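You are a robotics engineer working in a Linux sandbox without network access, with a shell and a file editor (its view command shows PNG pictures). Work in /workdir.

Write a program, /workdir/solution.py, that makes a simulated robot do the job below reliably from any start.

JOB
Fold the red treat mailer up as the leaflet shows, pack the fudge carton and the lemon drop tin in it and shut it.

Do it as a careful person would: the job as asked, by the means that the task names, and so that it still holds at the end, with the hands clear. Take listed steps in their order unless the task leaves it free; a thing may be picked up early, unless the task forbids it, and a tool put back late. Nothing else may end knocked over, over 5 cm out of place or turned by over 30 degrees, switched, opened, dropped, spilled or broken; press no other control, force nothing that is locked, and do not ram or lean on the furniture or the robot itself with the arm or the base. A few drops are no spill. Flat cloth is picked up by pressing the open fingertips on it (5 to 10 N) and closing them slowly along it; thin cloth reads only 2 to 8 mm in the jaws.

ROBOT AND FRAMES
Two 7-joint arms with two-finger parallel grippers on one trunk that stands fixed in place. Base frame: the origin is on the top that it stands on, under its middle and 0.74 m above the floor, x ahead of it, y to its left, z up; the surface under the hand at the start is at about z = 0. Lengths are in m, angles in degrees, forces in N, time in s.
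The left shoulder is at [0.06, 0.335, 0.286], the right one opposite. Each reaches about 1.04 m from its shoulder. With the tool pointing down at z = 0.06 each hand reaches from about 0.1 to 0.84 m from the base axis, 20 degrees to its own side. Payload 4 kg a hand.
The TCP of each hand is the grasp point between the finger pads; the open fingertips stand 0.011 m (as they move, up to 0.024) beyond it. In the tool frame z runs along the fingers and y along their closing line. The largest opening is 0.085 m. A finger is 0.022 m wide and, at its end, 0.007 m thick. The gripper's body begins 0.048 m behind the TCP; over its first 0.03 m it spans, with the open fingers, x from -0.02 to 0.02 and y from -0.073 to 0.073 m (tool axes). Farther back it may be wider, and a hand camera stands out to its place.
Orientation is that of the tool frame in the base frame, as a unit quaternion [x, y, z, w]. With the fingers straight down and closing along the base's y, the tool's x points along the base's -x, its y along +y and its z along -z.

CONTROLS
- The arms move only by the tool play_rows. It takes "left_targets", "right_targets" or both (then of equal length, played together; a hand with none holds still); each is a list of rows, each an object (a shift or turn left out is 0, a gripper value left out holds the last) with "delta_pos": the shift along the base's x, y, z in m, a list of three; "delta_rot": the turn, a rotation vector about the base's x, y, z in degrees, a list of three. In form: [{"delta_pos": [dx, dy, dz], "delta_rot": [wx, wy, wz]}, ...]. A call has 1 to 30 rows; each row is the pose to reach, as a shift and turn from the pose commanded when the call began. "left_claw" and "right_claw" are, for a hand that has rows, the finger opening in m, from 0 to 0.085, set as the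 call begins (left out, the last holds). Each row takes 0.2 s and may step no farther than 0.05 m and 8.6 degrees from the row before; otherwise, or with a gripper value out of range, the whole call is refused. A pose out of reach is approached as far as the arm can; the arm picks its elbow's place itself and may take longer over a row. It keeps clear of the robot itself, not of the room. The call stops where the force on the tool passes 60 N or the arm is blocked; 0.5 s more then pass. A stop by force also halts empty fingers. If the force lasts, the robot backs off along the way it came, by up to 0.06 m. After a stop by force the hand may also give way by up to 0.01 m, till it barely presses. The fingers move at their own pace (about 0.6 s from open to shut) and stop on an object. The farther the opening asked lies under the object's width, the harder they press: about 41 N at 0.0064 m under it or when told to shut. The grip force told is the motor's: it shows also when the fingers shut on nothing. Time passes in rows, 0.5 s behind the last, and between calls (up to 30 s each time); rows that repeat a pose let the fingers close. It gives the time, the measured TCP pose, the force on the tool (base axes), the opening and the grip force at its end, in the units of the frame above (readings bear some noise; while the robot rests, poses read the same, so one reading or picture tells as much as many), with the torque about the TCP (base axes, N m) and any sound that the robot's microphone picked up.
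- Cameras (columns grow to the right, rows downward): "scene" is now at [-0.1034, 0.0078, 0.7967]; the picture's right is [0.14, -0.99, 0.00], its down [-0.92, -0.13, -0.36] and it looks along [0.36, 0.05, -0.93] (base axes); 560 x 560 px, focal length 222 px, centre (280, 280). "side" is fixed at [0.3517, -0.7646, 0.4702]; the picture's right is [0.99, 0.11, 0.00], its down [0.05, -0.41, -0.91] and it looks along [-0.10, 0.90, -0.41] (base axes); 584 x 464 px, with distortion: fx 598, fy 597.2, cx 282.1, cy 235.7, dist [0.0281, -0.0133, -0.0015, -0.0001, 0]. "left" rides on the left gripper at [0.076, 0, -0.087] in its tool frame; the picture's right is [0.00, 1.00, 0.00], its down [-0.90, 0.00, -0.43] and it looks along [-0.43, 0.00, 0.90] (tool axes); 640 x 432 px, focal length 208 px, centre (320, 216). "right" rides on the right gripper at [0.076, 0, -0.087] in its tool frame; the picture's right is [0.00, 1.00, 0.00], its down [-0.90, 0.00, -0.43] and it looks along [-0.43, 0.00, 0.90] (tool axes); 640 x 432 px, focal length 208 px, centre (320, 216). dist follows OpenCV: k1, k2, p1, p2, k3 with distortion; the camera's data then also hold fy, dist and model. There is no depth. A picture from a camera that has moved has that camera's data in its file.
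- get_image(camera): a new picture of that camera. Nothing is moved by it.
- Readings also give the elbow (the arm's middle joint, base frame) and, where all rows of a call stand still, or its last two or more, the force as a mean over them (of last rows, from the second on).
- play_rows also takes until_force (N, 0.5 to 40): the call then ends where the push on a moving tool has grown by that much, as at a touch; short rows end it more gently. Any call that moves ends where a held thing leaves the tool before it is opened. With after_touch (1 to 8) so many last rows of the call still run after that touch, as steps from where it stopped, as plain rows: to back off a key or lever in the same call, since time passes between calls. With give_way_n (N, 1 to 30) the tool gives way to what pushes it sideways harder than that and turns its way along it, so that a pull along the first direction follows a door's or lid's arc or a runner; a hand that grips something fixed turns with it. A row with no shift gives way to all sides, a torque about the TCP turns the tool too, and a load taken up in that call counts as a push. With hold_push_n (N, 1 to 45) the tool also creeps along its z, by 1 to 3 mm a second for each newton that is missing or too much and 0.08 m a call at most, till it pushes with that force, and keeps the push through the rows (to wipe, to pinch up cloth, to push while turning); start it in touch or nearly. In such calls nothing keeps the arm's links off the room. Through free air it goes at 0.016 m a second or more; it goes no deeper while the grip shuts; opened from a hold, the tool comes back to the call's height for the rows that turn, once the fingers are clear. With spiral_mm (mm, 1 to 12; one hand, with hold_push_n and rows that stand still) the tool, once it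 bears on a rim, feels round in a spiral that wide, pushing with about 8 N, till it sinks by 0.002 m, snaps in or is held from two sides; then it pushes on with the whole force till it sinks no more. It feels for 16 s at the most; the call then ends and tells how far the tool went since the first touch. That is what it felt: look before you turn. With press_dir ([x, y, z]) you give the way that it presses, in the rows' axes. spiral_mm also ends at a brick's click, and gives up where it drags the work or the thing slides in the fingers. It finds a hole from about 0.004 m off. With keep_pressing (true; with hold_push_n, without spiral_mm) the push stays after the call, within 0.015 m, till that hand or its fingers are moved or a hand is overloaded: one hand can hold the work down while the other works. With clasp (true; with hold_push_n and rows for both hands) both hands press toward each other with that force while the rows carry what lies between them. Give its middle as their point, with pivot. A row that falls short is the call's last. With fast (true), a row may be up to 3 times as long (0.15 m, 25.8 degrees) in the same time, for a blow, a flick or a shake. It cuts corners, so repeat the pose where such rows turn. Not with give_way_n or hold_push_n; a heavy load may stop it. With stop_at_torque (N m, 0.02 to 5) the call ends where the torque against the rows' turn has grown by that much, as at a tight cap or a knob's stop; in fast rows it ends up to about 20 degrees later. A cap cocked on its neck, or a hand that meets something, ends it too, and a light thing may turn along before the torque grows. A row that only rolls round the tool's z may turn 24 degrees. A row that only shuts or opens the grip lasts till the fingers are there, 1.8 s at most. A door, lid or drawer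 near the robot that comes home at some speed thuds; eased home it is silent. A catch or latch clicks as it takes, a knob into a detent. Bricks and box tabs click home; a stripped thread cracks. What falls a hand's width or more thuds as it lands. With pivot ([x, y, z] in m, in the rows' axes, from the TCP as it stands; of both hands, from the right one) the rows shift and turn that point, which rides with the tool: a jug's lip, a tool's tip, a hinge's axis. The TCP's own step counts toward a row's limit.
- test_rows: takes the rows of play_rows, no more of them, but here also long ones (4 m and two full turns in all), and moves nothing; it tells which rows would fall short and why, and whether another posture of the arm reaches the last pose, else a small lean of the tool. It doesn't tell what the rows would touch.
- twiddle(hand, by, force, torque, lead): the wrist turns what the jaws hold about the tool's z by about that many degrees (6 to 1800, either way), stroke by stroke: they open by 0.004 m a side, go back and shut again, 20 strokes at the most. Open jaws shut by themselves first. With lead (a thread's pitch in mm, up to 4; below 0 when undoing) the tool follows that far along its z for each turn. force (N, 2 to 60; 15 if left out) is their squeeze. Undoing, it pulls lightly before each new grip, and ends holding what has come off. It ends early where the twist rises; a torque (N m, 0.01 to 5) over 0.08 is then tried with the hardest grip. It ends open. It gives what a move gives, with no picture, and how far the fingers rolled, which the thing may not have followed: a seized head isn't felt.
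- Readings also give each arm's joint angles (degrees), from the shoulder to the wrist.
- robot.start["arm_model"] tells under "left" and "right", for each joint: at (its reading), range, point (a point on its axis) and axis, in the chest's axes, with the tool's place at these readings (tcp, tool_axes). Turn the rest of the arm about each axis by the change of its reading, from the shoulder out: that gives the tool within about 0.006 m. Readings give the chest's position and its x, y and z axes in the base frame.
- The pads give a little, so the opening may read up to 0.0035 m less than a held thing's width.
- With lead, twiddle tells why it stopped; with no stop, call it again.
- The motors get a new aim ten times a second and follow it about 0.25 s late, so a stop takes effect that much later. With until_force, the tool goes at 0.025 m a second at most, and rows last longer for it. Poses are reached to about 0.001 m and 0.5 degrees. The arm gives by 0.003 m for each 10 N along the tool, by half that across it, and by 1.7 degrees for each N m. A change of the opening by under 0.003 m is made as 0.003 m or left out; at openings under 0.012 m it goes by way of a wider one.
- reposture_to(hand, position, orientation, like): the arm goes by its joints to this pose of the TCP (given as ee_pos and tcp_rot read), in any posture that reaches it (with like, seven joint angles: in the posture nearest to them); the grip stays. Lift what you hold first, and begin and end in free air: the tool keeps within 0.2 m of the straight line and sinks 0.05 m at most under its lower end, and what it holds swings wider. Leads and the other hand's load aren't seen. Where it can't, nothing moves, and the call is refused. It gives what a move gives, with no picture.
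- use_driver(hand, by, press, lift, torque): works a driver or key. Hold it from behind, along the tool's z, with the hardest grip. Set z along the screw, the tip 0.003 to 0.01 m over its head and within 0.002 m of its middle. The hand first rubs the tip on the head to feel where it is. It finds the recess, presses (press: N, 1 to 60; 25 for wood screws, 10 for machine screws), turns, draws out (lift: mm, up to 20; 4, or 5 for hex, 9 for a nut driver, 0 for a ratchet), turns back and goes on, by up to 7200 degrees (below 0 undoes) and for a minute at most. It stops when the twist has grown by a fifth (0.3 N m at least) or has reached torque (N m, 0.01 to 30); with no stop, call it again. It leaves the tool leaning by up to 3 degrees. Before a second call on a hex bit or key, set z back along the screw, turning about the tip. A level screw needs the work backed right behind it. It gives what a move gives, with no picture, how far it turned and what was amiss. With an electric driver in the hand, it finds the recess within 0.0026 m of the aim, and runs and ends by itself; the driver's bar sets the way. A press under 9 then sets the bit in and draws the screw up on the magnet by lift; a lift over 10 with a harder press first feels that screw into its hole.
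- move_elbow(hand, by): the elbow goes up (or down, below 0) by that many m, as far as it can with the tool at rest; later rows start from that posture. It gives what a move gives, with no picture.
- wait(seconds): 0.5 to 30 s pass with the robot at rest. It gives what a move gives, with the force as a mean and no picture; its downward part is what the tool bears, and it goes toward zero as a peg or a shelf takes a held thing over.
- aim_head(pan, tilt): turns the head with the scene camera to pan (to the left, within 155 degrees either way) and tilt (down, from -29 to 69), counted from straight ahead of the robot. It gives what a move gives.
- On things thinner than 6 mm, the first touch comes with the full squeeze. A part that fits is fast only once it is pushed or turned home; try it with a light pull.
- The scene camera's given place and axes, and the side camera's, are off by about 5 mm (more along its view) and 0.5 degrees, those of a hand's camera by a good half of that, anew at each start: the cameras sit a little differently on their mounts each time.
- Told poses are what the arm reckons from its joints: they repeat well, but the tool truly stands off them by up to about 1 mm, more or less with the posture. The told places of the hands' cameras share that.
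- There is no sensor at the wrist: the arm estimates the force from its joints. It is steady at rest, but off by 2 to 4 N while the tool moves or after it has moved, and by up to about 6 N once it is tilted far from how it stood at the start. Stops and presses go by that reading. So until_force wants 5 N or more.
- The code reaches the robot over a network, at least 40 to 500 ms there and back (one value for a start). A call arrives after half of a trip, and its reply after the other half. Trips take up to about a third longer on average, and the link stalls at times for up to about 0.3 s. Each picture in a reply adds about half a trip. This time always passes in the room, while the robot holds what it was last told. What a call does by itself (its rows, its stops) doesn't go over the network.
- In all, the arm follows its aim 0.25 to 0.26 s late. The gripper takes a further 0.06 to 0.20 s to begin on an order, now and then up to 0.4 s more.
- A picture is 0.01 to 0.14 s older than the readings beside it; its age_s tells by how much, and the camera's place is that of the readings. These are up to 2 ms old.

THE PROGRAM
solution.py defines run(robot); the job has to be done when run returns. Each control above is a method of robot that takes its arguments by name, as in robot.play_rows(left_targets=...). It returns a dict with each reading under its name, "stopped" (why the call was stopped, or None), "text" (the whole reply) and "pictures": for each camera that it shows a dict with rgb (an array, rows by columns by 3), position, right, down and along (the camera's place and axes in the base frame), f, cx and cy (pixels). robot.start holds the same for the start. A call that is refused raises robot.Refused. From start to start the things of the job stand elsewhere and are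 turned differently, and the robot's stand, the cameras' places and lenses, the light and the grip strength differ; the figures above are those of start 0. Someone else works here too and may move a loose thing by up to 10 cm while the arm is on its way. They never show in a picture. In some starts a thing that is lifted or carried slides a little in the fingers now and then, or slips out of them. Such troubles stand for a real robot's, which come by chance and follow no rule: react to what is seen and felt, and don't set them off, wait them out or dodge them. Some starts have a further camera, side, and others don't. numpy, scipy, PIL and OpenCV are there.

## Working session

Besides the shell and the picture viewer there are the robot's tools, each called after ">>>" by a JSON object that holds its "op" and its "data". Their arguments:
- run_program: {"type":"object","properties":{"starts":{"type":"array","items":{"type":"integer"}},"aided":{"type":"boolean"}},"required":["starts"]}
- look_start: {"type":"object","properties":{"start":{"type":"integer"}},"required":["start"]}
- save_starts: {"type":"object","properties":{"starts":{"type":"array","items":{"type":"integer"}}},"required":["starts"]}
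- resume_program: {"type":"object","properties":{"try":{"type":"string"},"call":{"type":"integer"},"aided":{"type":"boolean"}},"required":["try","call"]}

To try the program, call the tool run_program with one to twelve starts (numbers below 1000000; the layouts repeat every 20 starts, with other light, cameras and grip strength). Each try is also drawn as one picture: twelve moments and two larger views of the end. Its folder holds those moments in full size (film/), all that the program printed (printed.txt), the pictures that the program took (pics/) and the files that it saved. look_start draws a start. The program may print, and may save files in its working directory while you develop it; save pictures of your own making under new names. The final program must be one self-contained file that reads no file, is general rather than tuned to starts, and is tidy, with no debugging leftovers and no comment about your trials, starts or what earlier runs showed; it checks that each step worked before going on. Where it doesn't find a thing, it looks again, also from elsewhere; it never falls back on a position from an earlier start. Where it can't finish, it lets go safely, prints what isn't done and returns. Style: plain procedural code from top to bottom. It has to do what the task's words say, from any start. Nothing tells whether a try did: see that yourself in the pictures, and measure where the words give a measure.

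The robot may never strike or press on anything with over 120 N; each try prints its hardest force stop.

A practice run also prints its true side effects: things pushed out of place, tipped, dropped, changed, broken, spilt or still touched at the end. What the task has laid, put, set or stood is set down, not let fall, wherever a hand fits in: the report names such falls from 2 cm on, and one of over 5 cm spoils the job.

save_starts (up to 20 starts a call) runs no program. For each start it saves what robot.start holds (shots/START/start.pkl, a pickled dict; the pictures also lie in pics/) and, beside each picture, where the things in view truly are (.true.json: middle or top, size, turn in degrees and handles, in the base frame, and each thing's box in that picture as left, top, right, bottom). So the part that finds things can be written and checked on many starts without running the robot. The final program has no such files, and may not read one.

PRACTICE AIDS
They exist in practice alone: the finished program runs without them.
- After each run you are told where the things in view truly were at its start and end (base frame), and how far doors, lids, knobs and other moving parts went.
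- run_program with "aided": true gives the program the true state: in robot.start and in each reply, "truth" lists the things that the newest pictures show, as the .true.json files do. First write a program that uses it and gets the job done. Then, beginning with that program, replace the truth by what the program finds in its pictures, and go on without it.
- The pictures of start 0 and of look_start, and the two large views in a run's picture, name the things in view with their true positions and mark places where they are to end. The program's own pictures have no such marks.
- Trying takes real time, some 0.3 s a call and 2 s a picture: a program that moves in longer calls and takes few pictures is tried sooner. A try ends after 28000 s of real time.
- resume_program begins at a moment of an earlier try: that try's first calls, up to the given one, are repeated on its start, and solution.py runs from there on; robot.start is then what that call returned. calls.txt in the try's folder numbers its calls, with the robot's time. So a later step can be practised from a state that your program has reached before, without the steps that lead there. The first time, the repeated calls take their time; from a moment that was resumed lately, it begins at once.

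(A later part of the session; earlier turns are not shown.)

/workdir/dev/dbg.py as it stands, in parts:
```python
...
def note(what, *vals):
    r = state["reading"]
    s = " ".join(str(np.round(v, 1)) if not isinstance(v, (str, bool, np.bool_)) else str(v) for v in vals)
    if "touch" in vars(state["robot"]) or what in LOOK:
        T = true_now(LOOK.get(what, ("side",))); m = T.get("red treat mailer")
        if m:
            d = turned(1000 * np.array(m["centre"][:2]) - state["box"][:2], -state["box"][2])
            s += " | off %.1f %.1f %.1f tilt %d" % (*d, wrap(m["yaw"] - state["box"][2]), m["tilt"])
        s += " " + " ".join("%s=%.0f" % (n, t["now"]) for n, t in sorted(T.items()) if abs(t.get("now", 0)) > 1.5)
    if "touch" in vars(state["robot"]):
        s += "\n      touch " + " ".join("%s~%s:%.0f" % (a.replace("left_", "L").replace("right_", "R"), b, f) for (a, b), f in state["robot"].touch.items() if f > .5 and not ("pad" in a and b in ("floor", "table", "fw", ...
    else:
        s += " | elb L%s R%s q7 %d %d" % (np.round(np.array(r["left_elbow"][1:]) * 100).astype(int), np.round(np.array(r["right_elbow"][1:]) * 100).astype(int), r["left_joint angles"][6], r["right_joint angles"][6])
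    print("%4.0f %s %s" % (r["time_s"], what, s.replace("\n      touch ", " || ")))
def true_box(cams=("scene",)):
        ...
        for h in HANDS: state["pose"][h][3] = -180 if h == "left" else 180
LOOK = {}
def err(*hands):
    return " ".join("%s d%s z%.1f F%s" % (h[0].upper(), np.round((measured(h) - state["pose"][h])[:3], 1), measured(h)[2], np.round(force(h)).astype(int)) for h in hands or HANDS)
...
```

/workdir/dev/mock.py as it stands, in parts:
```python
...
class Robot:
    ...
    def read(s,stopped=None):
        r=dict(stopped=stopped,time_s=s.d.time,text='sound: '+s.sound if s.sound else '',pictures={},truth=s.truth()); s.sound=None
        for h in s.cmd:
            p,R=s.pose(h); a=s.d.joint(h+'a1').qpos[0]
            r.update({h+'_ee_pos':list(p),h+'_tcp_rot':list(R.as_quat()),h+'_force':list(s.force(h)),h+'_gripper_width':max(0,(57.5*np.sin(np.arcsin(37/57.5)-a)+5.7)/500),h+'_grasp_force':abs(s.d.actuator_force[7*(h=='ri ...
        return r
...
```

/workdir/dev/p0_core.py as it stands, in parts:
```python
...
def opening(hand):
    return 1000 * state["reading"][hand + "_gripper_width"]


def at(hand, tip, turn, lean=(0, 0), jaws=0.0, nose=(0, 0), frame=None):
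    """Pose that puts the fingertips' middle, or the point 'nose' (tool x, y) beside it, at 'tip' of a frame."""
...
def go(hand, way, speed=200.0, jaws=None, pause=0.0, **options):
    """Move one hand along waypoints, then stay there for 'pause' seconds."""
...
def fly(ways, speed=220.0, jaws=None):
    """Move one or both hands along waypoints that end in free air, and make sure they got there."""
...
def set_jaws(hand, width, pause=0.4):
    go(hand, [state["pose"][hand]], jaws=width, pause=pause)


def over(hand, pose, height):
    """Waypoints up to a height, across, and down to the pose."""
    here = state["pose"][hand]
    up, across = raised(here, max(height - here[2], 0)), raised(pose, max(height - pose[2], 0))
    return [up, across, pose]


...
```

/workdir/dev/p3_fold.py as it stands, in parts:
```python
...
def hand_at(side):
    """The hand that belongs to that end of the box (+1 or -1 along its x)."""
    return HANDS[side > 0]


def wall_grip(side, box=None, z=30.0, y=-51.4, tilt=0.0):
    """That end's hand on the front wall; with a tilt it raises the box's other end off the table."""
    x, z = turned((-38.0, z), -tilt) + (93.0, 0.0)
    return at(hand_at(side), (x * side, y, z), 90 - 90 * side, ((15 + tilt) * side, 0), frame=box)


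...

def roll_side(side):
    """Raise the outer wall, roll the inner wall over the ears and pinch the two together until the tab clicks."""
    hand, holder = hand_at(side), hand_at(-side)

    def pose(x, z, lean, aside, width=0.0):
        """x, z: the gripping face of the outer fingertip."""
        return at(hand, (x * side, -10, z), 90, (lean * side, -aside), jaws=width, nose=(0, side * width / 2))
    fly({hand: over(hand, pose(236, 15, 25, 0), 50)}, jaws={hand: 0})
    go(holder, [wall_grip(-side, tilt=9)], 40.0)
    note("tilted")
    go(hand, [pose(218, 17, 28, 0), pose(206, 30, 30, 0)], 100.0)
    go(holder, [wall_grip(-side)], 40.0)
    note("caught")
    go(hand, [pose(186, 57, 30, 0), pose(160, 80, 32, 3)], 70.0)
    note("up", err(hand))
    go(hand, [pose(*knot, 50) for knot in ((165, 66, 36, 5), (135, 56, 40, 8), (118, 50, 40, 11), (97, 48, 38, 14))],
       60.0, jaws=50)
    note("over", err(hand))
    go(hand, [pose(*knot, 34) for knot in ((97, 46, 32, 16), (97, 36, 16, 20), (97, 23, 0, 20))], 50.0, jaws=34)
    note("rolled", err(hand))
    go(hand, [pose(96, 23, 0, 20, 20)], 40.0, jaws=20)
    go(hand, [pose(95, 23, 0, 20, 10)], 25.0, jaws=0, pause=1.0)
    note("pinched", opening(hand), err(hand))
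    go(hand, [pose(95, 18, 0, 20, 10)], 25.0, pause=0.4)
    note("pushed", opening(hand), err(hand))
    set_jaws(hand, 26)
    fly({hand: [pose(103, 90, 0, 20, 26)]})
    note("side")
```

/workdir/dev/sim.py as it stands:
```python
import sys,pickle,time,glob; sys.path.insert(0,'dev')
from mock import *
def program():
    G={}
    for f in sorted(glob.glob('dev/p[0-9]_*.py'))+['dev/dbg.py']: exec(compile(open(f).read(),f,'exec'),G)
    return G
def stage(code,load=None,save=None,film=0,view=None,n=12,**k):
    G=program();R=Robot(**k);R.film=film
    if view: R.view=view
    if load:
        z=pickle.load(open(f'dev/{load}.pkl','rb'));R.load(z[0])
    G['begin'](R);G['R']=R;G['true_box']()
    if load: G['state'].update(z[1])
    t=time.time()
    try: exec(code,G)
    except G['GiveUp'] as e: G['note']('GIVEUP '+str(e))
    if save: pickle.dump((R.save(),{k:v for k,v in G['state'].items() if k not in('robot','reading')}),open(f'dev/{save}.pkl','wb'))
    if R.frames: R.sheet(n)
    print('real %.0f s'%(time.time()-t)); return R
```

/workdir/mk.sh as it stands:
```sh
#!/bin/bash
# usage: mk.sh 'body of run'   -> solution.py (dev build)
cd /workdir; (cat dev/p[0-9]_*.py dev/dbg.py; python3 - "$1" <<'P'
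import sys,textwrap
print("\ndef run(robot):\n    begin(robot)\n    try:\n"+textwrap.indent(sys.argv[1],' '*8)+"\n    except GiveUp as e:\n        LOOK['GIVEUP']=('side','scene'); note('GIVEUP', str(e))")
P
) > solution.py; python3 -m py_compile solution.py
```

>>> {"op": "resume_program", "data": {"try": "024_start13", "call": 59, "aided": true}}

```text
start 13: the program ran to its end; ended at 215 s after 52 calls; force stops 0; side effects: treat box front is still touched; picture: runs/027_start13/film.png
truly, at the start (base frame, m): red treat mailer middle [0.36, -0.087, 0.002], turned -29.0 degrees; fudge carton middle [0.44, -0.376, 0.009], turned -93.0 degrees; red treat mailer inside top [0.362, -0.084, 0.003], turned -29.0 degrees; lemon drop tin middle [0.256, -0.338, 0.009], turned -63.0 degrees; red treat mailer back wall middle [0.399, -0.017, 0.002], turned to -0.0 degrees (shut 90.0, open 0.0); red treat mailer front wall middle [0.321, -0.157, 0.002], turned to 0.0 degrees (shut 90.0, open 0.0); red treat mailer left back ear middle [0.3, 0.037, 0.002], turned to 0.0 degrees (shut 90.0, open 0.0); red treat mailer left outer wall middle [0.253, -0.027, 0.002], turned to -0.0 degrees (shut 90.0, open 0.0); red treat mailer right back ear middle [0.497, -0.073, 0.002], turned to 0.0 degrees (shut 90.0, open 0.0); red treat mailer lid middle [0.438, 0.052, 0.002], turned to -0.0 degrees (shut 90.0, open 0.0); red treat mailer right outer wall middle [0.467, -0.147, 0.002], turned to -0.0 degrees (shut 90.0, open 0.0); red treat mailer left wall top middle [0.225, -0.011, 0.002], turned to -0.0 degrees (shut 90.0, open 0.0); red treat mailer left front ear middle [0.223, -0.101, 0.002], turned to -0.0 degrees (shut 90.0, open 0.0); red treat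 mailer left lid wing middle [0.348, 0.103, 0.002], turned to 0.0 degrees (shut 90.0, open 0.0); red treat mailer right front ear middle [0.419, -0.211, 0.002], turned to -0.0 degrees (shut 90.0, open 0.0); red treat mailer right wall top middle [0.495, -0.163, 0.002], turned to -0.0 degrees (shut 90.0, open 0.0)
truly, at the end (base frame, m): red treat mailer middle [0.409, 0.029, 0.002], turned -90.0 degrees; fudge carton middle [0.44, -0.376, 0.009], turned -93.0 degrees; red treat mailer inside top [0.413, 0.029, 0.003], turned -90.0 degrees; lemon drop tin middle [0.256, -0.338, 0.009], turned -63.0 degrees; red treat mailer left front ear middle [0.381, 0.119, 0.029], turned to 88.3 degrees (shut 90.0, open 0.0); red treat mailer right inner wall middle [0.409, -0.077, 0.067], turned to 68.6 degrees (shut 90.0, open 0.0); red treat mailer front wall middle [0.358, 0.029, 0.03], turned to 89.8 degrees (shut 90.0, open 0.0); red treat mailer right wall top middle [0.409, -0.101, 0.051], turned to 32.1 degrees (shut 90.0, open 0.0); red treat mailer right front ear middle [0.38, -0.062, 0.03], turned to 87.3 degrees (shut 90.0, open 0.0); red treat mailer right outer wall middle [0.409, -0.083, 0.025], turned to 51.1 degrees (shut 90.0, open 0.0); red treat mailer left outer wall middle [0.41, 0.151, 0.002], turned to 0.9 degrees (shut 90.0, open 0.0); red treat mailer right back ear middle [0.446, -0.065, 0.034], turned to 80.1 degrees (shut 90.0, open 0.0); red treat mailer left back ear middle [0.447, 0.123, 0.034], turned to 77.6 degrees (shut 90.0, open 0.0); red treat mailer right lid wing middle [0.488, -0.075, 0.107], turned to 1.0 degrees (shut 90.0, open 0.0); red treat mailer left wall top middle [0.41, 0.183, 0.002], turned to 0.4 degrees (shut 90.0, open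 0.0); red treat mailer back wall middle [0.468, 0.028, 0.03], turned to 74.8 degrees (shut 90.0, open 0.0)
truly, parts that move: red treat mailer back wall turns from 90 (shut) to 0 (open) degrees: -0 at the start, -0.1 to 139.7 on the way, 74.8 at the end; red treat mailer front wall turns from 90 (shut) to 0 (open) degrees: 0 at the start, 0 to 133.7 on the way, 89.8 at the end; red treat mailer left back ear turns from 90 (shut) to 0 (open) degrees: 0 at the start, -7.3 to 143 on the way, 77.6 at the end; red treat mailer left outer wall turns from 90 (shut) to 0 (open) degrees: -0 at the start, -0 to 8.8 on the way, 0.9 at the end; red treat mailer right back ear turns from 90 (shut) to 0 (open) degrees: 0 at the start, -7.3 to 147.4 on the way, 80.1 at the end; red treat mailer lid turns from 90 (shut) to 0 (open) degrees: -0 at the start, -0.1 to 7.4 on the way, 0.4 at the end; red treat mailer right outer wall turns from 90 (shut) to 0 (open) degrees: -0 at the start, -0 to 90.5 on the way, 51.1 at the end; red treat mailer left wall top turns from 90 (shut) to 0 (open) degrees: -0 at the start, -0 to 0.4 on the way, 0.4 at the end
 120 swung L d[0.4 0.3 3.2] z45.7 F[0 6 5] | off -0.9 -4.0 0.0 tilt 0 bw=139 fw=77 lbe=-6 rbe=-6 tf=36 | elb L[13 60] R[-27  57] q7 -30 -56
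 132 swung L d[ 0.4 -0.2  2.9] z45.4 F[0 5 5] | off -0.9 -4.0 0.0 tilt 0 bw=140 fw=77 lbe=-7 rbe=-7 tf=36 | elb L[13 60] R[-27  57] q7 -30 -56
 135 back wall  | off -0.9 -4.0 0.0 tilt 0 bw=82 fw=77 tf=36 | elb L[24 60] R[-27  57] q7 -6 -56
     > stopped in row 3 (right hand): the held thing left the tool; the comma
 149 slid  | off 1.0 -0.0 0.0 tilt 0 bw=76 fw=90 tf=36 | elb L[28 70] R[-27  64] q7 -54 -103
 158 ear L d[-0.5 -0.4  0.2] z45.2 F[0 2 0] | elb L[24 56] R[-27  64] q7 14 -103
 167 ear L d[ 0.7 -0.   0. ] z52.3 F[2 0 0] | elb L[12 61] R[-27  64] q7 -73 -103
 168 ears  | elb L[21 62] R[-27  64] q7 -41 -103
 176 slid  | off 1.0 -1.0 0.0 tilt 0 bw=74 fw=90 lbe=78 lfe=88 | elb L[17 64] R[-29  67] q7 -59 -107
 185 ear R d[-0.5 -0.4  0.2] z45.2 F[ 1 -1  2] | elb L[17 64] R[-53  42] q7 -59 -58
 193 ear R d[ 0.4  0.2 -0.3] z52.0 F[ 2 -2  2] | elb L[17 64] R[-21  62] q7 -59 -102
 195 ears  | elb L[17 64] R[-34  62] q7 -59 -75
 199 tilted  | elb L[23 64] R[-49  58] q7 -38 -9
 201 caught  | elb L[17 64] R[-51  57] q7 -57 -8
 203 up R d[-0.5 -0.2  0.1] z100.4 F[ 1  0 -1] | elb L[17 64] R[-49  60] q7 -57 -12
 205 over R d[-0.4 -1.1 -0.2] z79.0 F[ 0 -4  3] | elb L[16 64] R[-43  57] q7 -58 -13
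 208 rolled R d[-0.8  0.7  0.8] z45.6 F[ 1 -1  0] | off 2.0 -1.0 0.0 tilt 0 bw=74 fw=90 lbe=78 lfe=88 rbe=89 rfe=89 riw=94 row=88 rwt=55 | elb L[17 64] R[-7 61] q7 -57 -9
 211 pinched 9.9 R d[-0.7 -0.3 -0.5] z45.3 F[1 0 3] | off 1.0 -1.0 0.0 tilt 0 bw=74 fw=90 lbe=78 lfe=88 rbe=90 rfe=90 riw=124 row=90 rwt=54 | elb L[16 64] R[-7 61] q7 -58 -8
 212 pushed 9.5 R d[-0.6 -0.4  4.3] z45.1 F[-2 -2 12] | off 1.0 -1.0 0.0 tilt 0 bw=74 fw=90 lbe=78 lfe=88 rbe=90 rfe=90 riw=123 row=90 rwt=56 | elb L[16 64] R[-7 61] q7 -57 -8
 215 side  | off 1.0 -1.0 0.0 tilt 0 bw=75 fw=90 lbe=78 lfe=88 rbe=80 rfe=87 riw=69 row=51 rwt=32 | elb L[16 64] R[-10  64] q7 -58 -14
```

```bash
cd /workdir && awk '$2>130 && $2<150' runs/027_start13/calls.txt | tr '\n' ';'; ./mk.sh 'LOOK["h"]=("side",)
true_box(("side",));note("h","start")
state["reading"]=robot.wait(seconds=4);note("h","4s")
state["reading"]=robot.wait(seconds=10);note("h","14s")
fly({"left": [raised(state["pose"]["left"], 30), np.array([380.0, 230.0, 230.0, 45.0, 0.0, 0.0])]});note("h","left away")
fly({"right": over("right", wall_grip(1, z=70, y=-57), 125)}, jaws={"right": 45});note("h","right over")
grip_front_wall(1);note("h","gripped");slide_box(1,SIDES_POSE+(0,-30,0));note("h","slid")'
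```

```text
63 132.2 s play_rows;64 132.3 s get_image;65 134.7 s play_rows;66 134.7 s get_image;67 134.8 s get_image;68 137.9 s play_rows;69 139.0 s play_rows;70 140.8 s play_rows;71 141.9 s play_rows;72 143.3 s play_rows;73 148.7 s play_rows;74 148.7 s get_image;
```

>>> {"op": "resume_program", "data": {"try": "027_start13", "call": 65, "aided": true}}

```text
start 13: the program ran to its end; ended at 165 s after 17 calls; force stops 0; side effects: treat box front is still touched; picture: runs/028_start13/film.png
truly, at the start (base frame, m): red treat mailer middle [0.36, -0.087, 0.002], turned -29.0 degrees; fudge carton middle [0.44, -0.376, 0.009], turned -93.0 degrees; red treat mailer inside top [0.362, -0.084, 0.003], turned -29.0 degrees; lemon drop tin middle [0.256, -0.338, 0.009], turned -63.0 degrees; red treat mailer back wall middle [0.399, -0.017, 0.002], turned to -0.0 degrees (shut 90.0, open 0.0); red treat mailer front wall middle [0.321, -0.157, 0.002], turned to 0.0 degrees (shut 90.0, open 0.0); red treat mailer left back ear middle [0.3, 0.037, 0.002], turned to 0.0 degrees (shut 90.0, open 0.0); red treat mailer left outer wall middle [0.253, -0.027, 0.002], turned to -0.0 degrees (shut 90.0, open 0.0); red treat mailer right back ear middle [0.497, -0.073, 0.002], turned to 0.0 degrees (shut 90.0, open 0.0); red treat mailer lid middle [0.438, 0.052, 0.002], turned to -0.0 degrees (shut 90.0, open 0.0); red treat mailer right outer wall middle [0.467, -0.147, 0.002], turned to -0.0 degrees (shut 90.0, open 0.0); red treat mailer left wall top middle [0.225, -0.011, 0.002], turned to -0.0 degrees (shut 90.0, open 0.0); red treat mailer left front ear middle [0.223, -0.101, 0.002], turned to -0.0 degrees (shut 90.0, open 0.0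); red treat mailer left lid wing middle [0.348, 0.103, 0.002], turned to 0.0 degrees (shut 90.0, open 0.0); red treat mailer right front ear middle [0.419, -0.211, 0.002], turned to -0.0 degrees (shut 90.0, open 0.0); red treat mailer right wall top middle [0.495, -0.163, 0.002], turned to -0.0 degrees (shut 90.0, open 0.0)
truly, at the end (base frame, m): red treat mailer middle [0.41, -0.031, 0.002], turned -90.0 degrees; fudge carton middle [0.44, -0.376, 0.009], turned -93.0 degrees; red treat mailer inside top [0.414, -0.031, 0.003], turned -90.0 degrees; lemon drop tin middle [0.256, -0.338, 0.009], turned -63.0 degrees; red treat mailer right front ear middle [0.359, -0.143, 0.029], turned to -0.1 degrees (shut 90.0, open 0.0); red treat mailer front wall middle [0.359, -0.031, 0.031], turned to 89.6 degrees (shut 90.0, open 0.0); red treat mailer right outer wall middle [0.41, -0.153, 0.002], turned to 0.1 degrees (shut 90.0, open 0.0); red treat mailer right wall top middle [0.41, -0.186, 0.002], turned to -0.4 degrees (shut 90.0, open 0.0); red treat mailer right back ear middle [0.469, -0.143, 0.028], turned to -0.6 degrees (shut 90.0, open 0.0); red treat mailer back wall middle [0.47, -0.031, 0.03], turned to 75.0 degrees (shut 90.0, open 0.0); red treat mailer right inner wall middle [0.41, -0.217, 0.002], turned to 0.4 degrees (shut 90.0, open 0.0); red treat mailer right lid wing middle [0.49, -0.134, 0.106], turned to 0.3 degrees (shut 90.0, open 0.0); red treat mailer lid middle [0.49, -0.031, 0.106], turned to 0.5 degrees (shut 90.0, open 0.0); red treat mailer left front ear middle [0.359, 0.082, 0.029], turned to -0.1 degrees (shut 90.0, open 0.0); red treat mailer tuck flap middle [0.493, -0.031, 0.178], turned to 36.3 degrees (shut 90.0, open 0.0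); red treat mailer left outer wall middle [0.411, 0.092, 0.002], turned to 0.1 degrees (shut 90.0, open 0.0)
truly, parts that move: red treat mailer back wall turns from 90 (shut) to 0 (open) degrees: -0 at the start, -0 to 139.7 on the way, 75 at the end; red treat mailer front wall turns from 90 (shut) to 0 (open) degrees: 0 at the start, 0 to 90.1 on the way, 89.6 at the end; red treat mailer left back ear turns from 90 (shut) to 0 (open) degrees: 0 at the start, -7.3 to 0 on the way, -0.6 at the end; red treat mailer left outer wall turns from 90 (shut) to 0 (open) degrees: -0 at the start, -0 to 0.1 on the way, 0.1 at the end; red treat mailer right back ear turns from 90 (shut) to 0 (open) degrees: 0 at the start, -7.3 to 0.3 on the way, -0.6 at the end; red treat mailer lid turns from 90 (shut) to 0 (open) degrees: -0 at the start, -0 to 1 on the way, 0.5 at the end; red treat mailer right outer wall turns from 90 (shut) to 0 (open) degrees: -0 at the start, -0 to 0.1 on the way, 0.1 at the end; red treat mailer left wall top turns from 90 (shut) to 0 (open) degrees: -0 at the start, -0 to -0 on the way, -0 at the end
 135 h start | off 0.0 0.0 0.0 tilt 0 bw=82 fw=77 tf=36 | elb L[24 60] R[-27  57] q7 -6 -56
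 139 h 4s | off 0.0 0.0 0.0 tilt 0 bw=82 fw=77 tf=36 | elb L[24 60] R[-27  57] q7 -6 -56
 150 h 14s | off 0.0 0.0 0.0 tilt 0 bw=82 fw=77 tf=36 | elb L[24 60] R[-27  57] q7 -6 -56
 153 h left away | off 0.0 0.0 0.0 tilt 0 bw=82 fw=77 tf=36 | elb L[28 70] R[-27  57] q7 -54 -56
     > stopped in row 3 (right hand): the held thing left the tool; the comma
 156 h right over | off 0.0 0.0 0.0 tilt 0 bw=82 fw=77 tf=36 | elb L[28 70] R[-34  62] q7 -54 -46
 160 h gripped | off 1.0 0.0 0.0 tilt 0 bw=79 fw=90 tf=36 | elb L[28 70] R[-33  60] q7 -54 -47
 165 slid  | elb L[28 70] R[-27  64] q7 -54 -104
 165 h slid | off 1.0 -0.0 0.0 tilt 0 bw=75 fw=90 tf=36 | elb L[28 70] R[-27  64] q7 -54 -104
```

```bash
cd /workdir; tail -5 runs/027_start13/calls.txt | tr '\n' ';'; python3 - <<'E'
s=open('dev/p3_fold.py').read()
i=s.index("def roll_side(side):")
s=s[:i]+'''def side_pose(side, x, z, lean, aside, jaws=0.0):
    """Fingers astride a side wall, the gripping face of the outer fingertip at x, z; 'aside' clears the lid."""
    return at(hand_at(side), (x * side, -6, z), 90, (lean * side, -aside), jaws=jaws, nose=(0, side * jaws / 2))


def raise_side(side):
    """Tilt the box to get the fingers under that side's flap, and carry the flap up."""
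    hand, holder = hand_at(side), hand_at(-side)
    fly({hand: over(hand, side_pose(side, 236, 15, 25, 0), 50)}, jaws={hand: 0})
    go(holder, [wall_grip(-side, tilt=9)], 20.0)
    go(hand, [side_pose(side, 218, 17, 28, 0), side_pose(side, 206, 30, 30, 0)], 100.0)
    go(holder, [wall_grip(-side, tilt=tilt) for tilt in (6, 4, 2, 1, 0)], 20.0)
    note("caught")
    go(hand, [side_pose(side, 186, 57, 30, 0), side_pose(side, 160, 80, 32, 3)], 70.0)


def right_back_wall(side):
    """Push the back wall upright from behind its end and ease off, so that its ear lies low enough for the roll."""
    hand = hand_at(side)

    def pose(x, y):
        return at(hand, (x * side, y, 26), 90 - 90 * side, (48 * side, 12))
    fly({hand: over(hand, pose(190, 80), 100) + [pose(84, 78)]}, jaws={hand: 0})
    go(hand, [pose(84, 68), pose(84, 55)], 25.0, pause=0.4)
    note("nudged", err(hand))
    go(hand, [pose(84, 68)], 10.0)
    fly({hand: [pose(84, 74), pose(190, 80)]})
    note("eased")


def roll_side(side):
    """Roll the inner wall over the ears and pinch it to the outer wall until its tab clicks."""
    hand = hand_at(side)
    go(hand, [side_pose(side, *knot, 50) for knot in ((165, 62, 36, 5), (145, 43, 40, 8), (118, 45, 40, 11),
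                                                      (97, 48, 38, 14))], 60.0, jaws=50)
    note("over", err(hand))
    go(hand, [side_pose(side, *knot, 34) for knot in ((97, 46, 32, 16), (97, 36, 16, 22), (97, 26, 0, 22))],
       50.0, jaws=34)
    note("rolled", err(hand))
    go(hand, [side_pose(side, 96, 26, 0, 22, 20)], 40.0, jaws=20)
    go(hand, [side_pose(side, 95, 26, 0, 22, 10)], 25.0, jaws=0, pause=0.6)
    note("pinched", opening(hand), err(hand))
    go(hand, [side_pose(side, 95, 19, 0, 22, 10)], 25.0, pause=0.4)
    note("pushed", opening(hand), err(hand))
    set_jaws(hand, 26)
    fly({hand: [side_pose(side, 103, 80, 0, 22, 26), side_pose(side, 150, 90, 10, 15, 26)]})
    note("side")
'''
open('dev/p3_fold.py','w').write(s)
E
cat > t.py <<'E'
exec(open('dev/sim.py').read())
stage('''right_back_wall(1);raise_side(1);roll_side(1);right_back_wall(1)''',load='ears')
E
python3 t.py | sed 's/| off.*||/||/'; ./mk.sh 'for k in ("nudged","eased","over","rolled","pinched","pushed","side"): LOOK[k]=("side",)
state["box"]=SIDES_POSE+(0,30,0); state["holder"]="left"
fly({"right":[raised(state["pose"]["right"],30)]})
right_back_wall(1)
fly({"right":over("right",side_pose(1,175,75,36,5,50),110)},jaws={"right":50})
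roll_side(1)'
```

```text
107 212.3 s play_rows;108 212.3 s get_image;109 214.2 s play_rows;110 215.1 s play_rows;111 215.2 s get_image; 165 nudged R d[ 1.  -0.9  0.4] z42.0 F[ 5 -3  1] || Rwrist~WIDE:52 Rbka~bw:5
 169 eased  || Rbka~bw:5 Rwrist~WIDE:52
 177 caught  || Rwrist~WIDE:52 Rbkb~riw:1
 182 over R d[ 0.  -0.3  0.2] z79.4 F[ 0 -1  1] || Rbkb~riw:1 Rpadb~riw:7
 184 rolled R d[-0.1  0.2  0.6] z48.1 F[0 1 2] || Rpada~row:5 Rpadb~riw:3
 187 pinched 8.6 R d[-0.  -0.3  0.7] z49.2 F[ 0 -1  2] || Rpada~row:13 Rpadb~riw:24
 188 pushed 8.7 R d[-0.4  0.   7.2] z48.7 F[ 2  0 25] || Rpada~row:12 Rpadb~riw:32
 191 side  || Rpada~row:8 Rpadb~riw:7
 199 nudged R d[ 1.2 -0.8  0.5] z42.1 F[ 6 -3  1] || Rwrist~WIDE:52 Rbka~bw:5 Rbka~row:4
 203 eased  || Rbka~bw:2 Rbka~row:4 Rwrist~WIDE:52
real 7 s
```

```bash
cd /workdir && python3 - <<'E'
s=open('dev/p3_fold.py').read()
s=s.replace('''    def pose(x, y):
        return at(hand, (x * side, y, 26), 90 - 90 * side, (48 * side, 12))
    fly({hand: over(hand, pose(190, 80), 100) + [pose(84, 78)]}, jaws={hand: 0})''','''    def pose(x, y, lean=48):
        return at(hand, (x * side, y, 26), 90 - 90 * side, (lean * side, 12))
    fly({hand: over(hand, pose(170, 80, 30), 100) + [pose(120, 80), pose(84, 78)]}, jaws={hand: 0})''').replace("fly({hand: [pose(84, 74), pose(190, 80)]})","fly({hand: [pose(84, 74), pose(120, 80), pose(170, 80, 30)]})")
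open('dev/p3_fold.py','w').write(s)
E
./mk.sh 'for k in ("nudged","eased","over","rolled","pinched","pushed","side"): LOOK[k]=("side",)
state["box"]=SIDES_POSE+(0,30,0); state["holder"]="left"
fly({"right":[raised(state["pose"]["right"],30),side_pose(1,190,110,10,10)]})
right_back_wall(1)
fly({"right":over("right",side_pose(1,175,75,36,5,50),110)},jaws={"right":50})
roll_side(1)'
```

```text
(no output)
```

>>> {"op": "resume_program", "data": {"try": "027_start13", "call": 110, "aided": true}}

```text
start 13: the program ran to its end; ended at 244 s after 20 calls; force stops 0; side effects: treat box front is still touched; picture: runs/029_start13/film.png
truly, at the start (base frame, m): red treat mailer middle [0.36, -0.087, 0.002], turned -29.0 degrees; fudge carton middle [0.44, -0.376, 0.009], turned -93.0 degrees; red treat mailer inside top [0.362, -0.084, 0.003], turned -29.0 degrees; lemon drop tin middle [0.256, -0.338, 0.009], turned -63.0 degrees; red treat mailer back wall middle [0.399, -0.017, 0.002], turned to -0.0 degrees (shut 90.0, open 0.0); red treat mailer front wall middle [0.321, -0.157, 0.002], turned to 0.0 degrees (shut 90.0, open 0.0); red treat mailer left back ear middle [0.3, 0.037, 0.002], turned to 0.0 degrees (shut 90.0, open 0.0); red treat mailer left outer wall middle [0.253, -0.027, 0.002], turned to -0.0 degrees (shut 90.0, open 0.0); red treat mailer right back ear middle [0.497, -0.073, 0.002], turned to 0.0 degrees (shut 90.0, open 0.0); red treat mailer lid middle [0.438, 0.052, 0.002], turned to -0.0 degrees (shut 90.0, open 0.0); red treat mailer right outer wall middle [0.467, -0.147, 0.002], turned to -0.0 degrees (shut 90.0, open 0.0); red treat mailer left wall top middle [0.225, -0.011, 0.002], turned to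 -0.0 degrees (shut 90.0, open 0.0); red treat mailer left front ear middle [0.223, -0.101, 0.002], turned to -0.0 degrees (shut 90.0, open 0.0); red treat mailer left lid wing middle [0.348, 0.103, 0.002], turned to 0.0 degrees (shut 90.0, open 0.0); red treat mailer right front ear middle [0.419, -0.211, 0.002], turned to -0.0 degrees (shut 90.0, open 0.0); red treat mailer right wall top middle [0.495, -0.163, 0.002], turned to -0.0 degrees (shut 90.0, open 0.0)
truly, at the end (base frame, m): red treat mailer middle [0.409, 0.029, 0.002], turned -90.0 degrees; fudge carton middle [0.44, -0.376, 0.009], turned -93.0 degrees; red treat mailer inside top [0.413, 0.029, 0.003], turned -90.0 degrees; lemon drop tin middle [0.256, -0.338, 0.009], turned -63.0 degrees; red treat mailer left front ear middle [0.381, 0.119, 0.029], turned to 88.2 degrees (shut 90.0, open 0.0); red treat mailer right inner wall middle [0.409, -0.076, 0.066], turned to 71.3 degrees (shut 90.0, open 0.0); red treat mailer right wall top middle [0.409, -0.101, 0.051], turned to 32.2 degrees (shut 90.0, open 0.0); red treat mailer front wall middle [0.358, 0.029, 0.03], turned to 89.8 degrees (shut 90.0, open 0.0); red treat mailer right lid wing middle [0.484, -0.075, 0.108], turned to -1.4 degrees (shut 90.0, open 0.0); red treat mailer right outer wall middle [0.409, -0.083, 0.025], turned to 51.7 degrees (shut 90.0, open 0.0); red treat mailer left outer wall middle [0.41, 0.151, 0.002], turned to 0.9 degrees (shut 90.0, open 0.0); red treat mailer left back ear middle [0.445, 0.123, 0.033], turned to 77.5 degrees (shut 90.0, open 0.0); red treat mailer right front ear middle [0.38, -0.062, 0.03], turned to 87.3 degrees (shut 90.0, open 0.0); red treat mailer right back ear middle [0.445, -0.065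, 0.034], turned to 80.1 degrees (shut 90.0, open 0.0); red treat mailer left wall top middle [0.41, 0.183, 0.002], turned to 0.4 degrees (shut 90.0, open 0.0); red treat mailer back wall middle [0.467, 0.028, 0.03], turned to 78.1 degrees (shut 90.0, open 0.0)
truly, parts that move: red treat mailer back wall turns from 90 (shut) to 0 (open) degrees: -0 at the start, -0 to 82 on the way, 78.1 at the end; red treat mailer front wall turns from 90 (shut) to 0 (open) degrees: 0 at the start, 0 to 91.6 on the way, 89.8 at the end; red treat mailer left back ear turns from 90 (shut) to 0 (open) degrees: 0 at the start, -0.6 to 143 on the way, 77.5 at the end; red treat mailer left outer wall turns from 90 (shut) to 0 (open) degrees: -0 at the start, -0 to 8.8 on the way, 0.9 at the end; red treat mailer right back ear turns from 90 (shut) to 0 (open) degrees: 0 at the start, -0.6 to 147.4 on the way, 80.1 at the end; red treat mailer lid turns from 90 (shut) to 0 (open) degrees: -0 at the start, -1.2 to 0.9 on the way, -0.8 at the end; red treat mailer right outer wall turns from 90 (shut) to 0 (open) degrees: -0 at the start, -0 to 90.5 on the way, 51.7 at the end; red treat mailer left wall top turns from 90 (shut) to 0 (open) degrees: -0 at the start, -0 to 0.4 on the way, 0.4 at the end
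 224 nudged R d[ 3.7 -2.1  1.2] z42.8 F[ 6 -6  3] | off 2.0 -7.0 -2.0 tilt 1 bw=79 fw=92 lbe=78 lfe=88 rbe=80 rfe=88 riw=68 rlw=-3 row=51 rwt=32 | elb L[16 64] R[-19  50] q7 -58 -33
 228 eased  | off 2.0 -1.0 0.0 tilt 0 bw=79 fw=90 lbe=78 lfe=88 rbe=80 riw=67 row=51 rwt=32 | elb L[16 64] R[-17  52] q7 -57 -45
 234 over R d[ 0.   0.7 -0.5] z78.7 F[ 1 -2  1] | off 1.0 -1.0 0.0 tilt 0 bw=77 lbe=78 lfe=88 rbe=89 rfe=89 riw=68 row=87 rwt=32 | elb L[16 64] R[-19  62] q7 -58 93
 236 rolled R d[ 0.1  0.3 -0.4] z47.1 F[2 0 2] | off 2.0 -1.0 0.0 tilt 0 bw=77 lbe=78 lfe=88 rbe=89 rfe=89 riw=102 row=88 rwt=48 | elb L[16 64] R[-11  62] q7 -58 85
 239 pinched 9.1 R d[-0.1 -0.2 -0.7] z47.8 F[ 2 -2  1] | off 1.0 -1.0 0.0 tilt 0 bw=78 lbe=78 lfe=88 rbe=90 rfe=90 riw=123 row=90 rwt=56 | elb L[16 64] R[-11  62] q7 -58 84
 240 pushed 9.1 R d[ 0.  -0.2  6. ] z47.5 F[-1 -4 12] | off 1.0 -1.0 0.0 tilt 0 bw=78 lbe=78 lfe=88 rbe=90 rfe=90 riw=122 row=90 rwt=58 | elb L[16 64] R[-10  62] q7 -58 84
 244 side  | off 1.0 -1.0 0.0 tilt 0 bw=78 lbe=78 lfe=88 rbe=80 rfe=87 riw=71 row=52 rwt=32 | elb L[16 64] R[-28  68] q7 -58 117
```

```bash
cd /workdir && tail -3 runs/029_start13/calls.txt | tr '\n' ';'; python3 - <<'E'
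s=open('dev/dbg.py').read()
s=s.replace('''" ".join("%s=%.0f" % (n, t["now"]) for n, t in sorted(T.items()) if abs(t.get("now", 0)) > 1.5)''','''" ".join("%s=%.0f" % (n, t["now"]) for n, t in sorted(T.items()) if abs(t.get("now", 0)) > 1.5 and re.search(ONLY[0], n))''').replace("LOOK = {}","LOOK = {}; ONLY = ['.']; ELB = [0]").replace("    else:\n        s += \" | elb","    elif ELB[0]:\n        s += \" | elb")
open('dev/dbg.py','w').write(s)
E
./mk.sh 'LOOK["h"]=LOOK["nudged"]=LOOK["eased"]=LOOK["caught"]=("side","scene"); ONLY[0]="^(l|bw|fw)"
state["box"]=SIDES_POSE+(0,30,0); state["holder"]="left"
grip_front_wall(1);slide_box(1,SIDES_POSE+(0,-30,0))
side=-1;hand="left"
right_back_wall(side);raise_side(side);note("h","up")
go(hand, [side_pose(side, *knot, 50) for knot in ((165, 62, 36, 5), (145, 43, 40, 8), (118, 45, 40, 11),(97, 48, 38, 14))], 60.0, jaws=50);note("h","over",err(hand))
go(hand, [side_pose(side, 97, 46, 32, 16, 34)], 50.0, jaws=34);note("h","1",err(hand))
go(hand, [side_pose(side, 97, 36, 16, 22, 34)], 50.0);note("h","2",err(hand))
go(hand, [side_pose(side, 96, 26, 0, 22, 34)], 50.0);note("h","3",err(hand))
for w in (20,14,10):
    go(hand, [side_pose(side, 95, 26, 0, 22, w)], 40.0, jaws=w,pause=.4);note("h",opening(hand),err(hand))
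go(hand, [side_pose(side, 95, 14, 0, 22, 10)], 25.0,pause=.4);note("h",opening(hand),err(hand))'
```

```text
128 242.4 s play_rows;129 244.2 s play_rows;130 244.2 s get_image;
```

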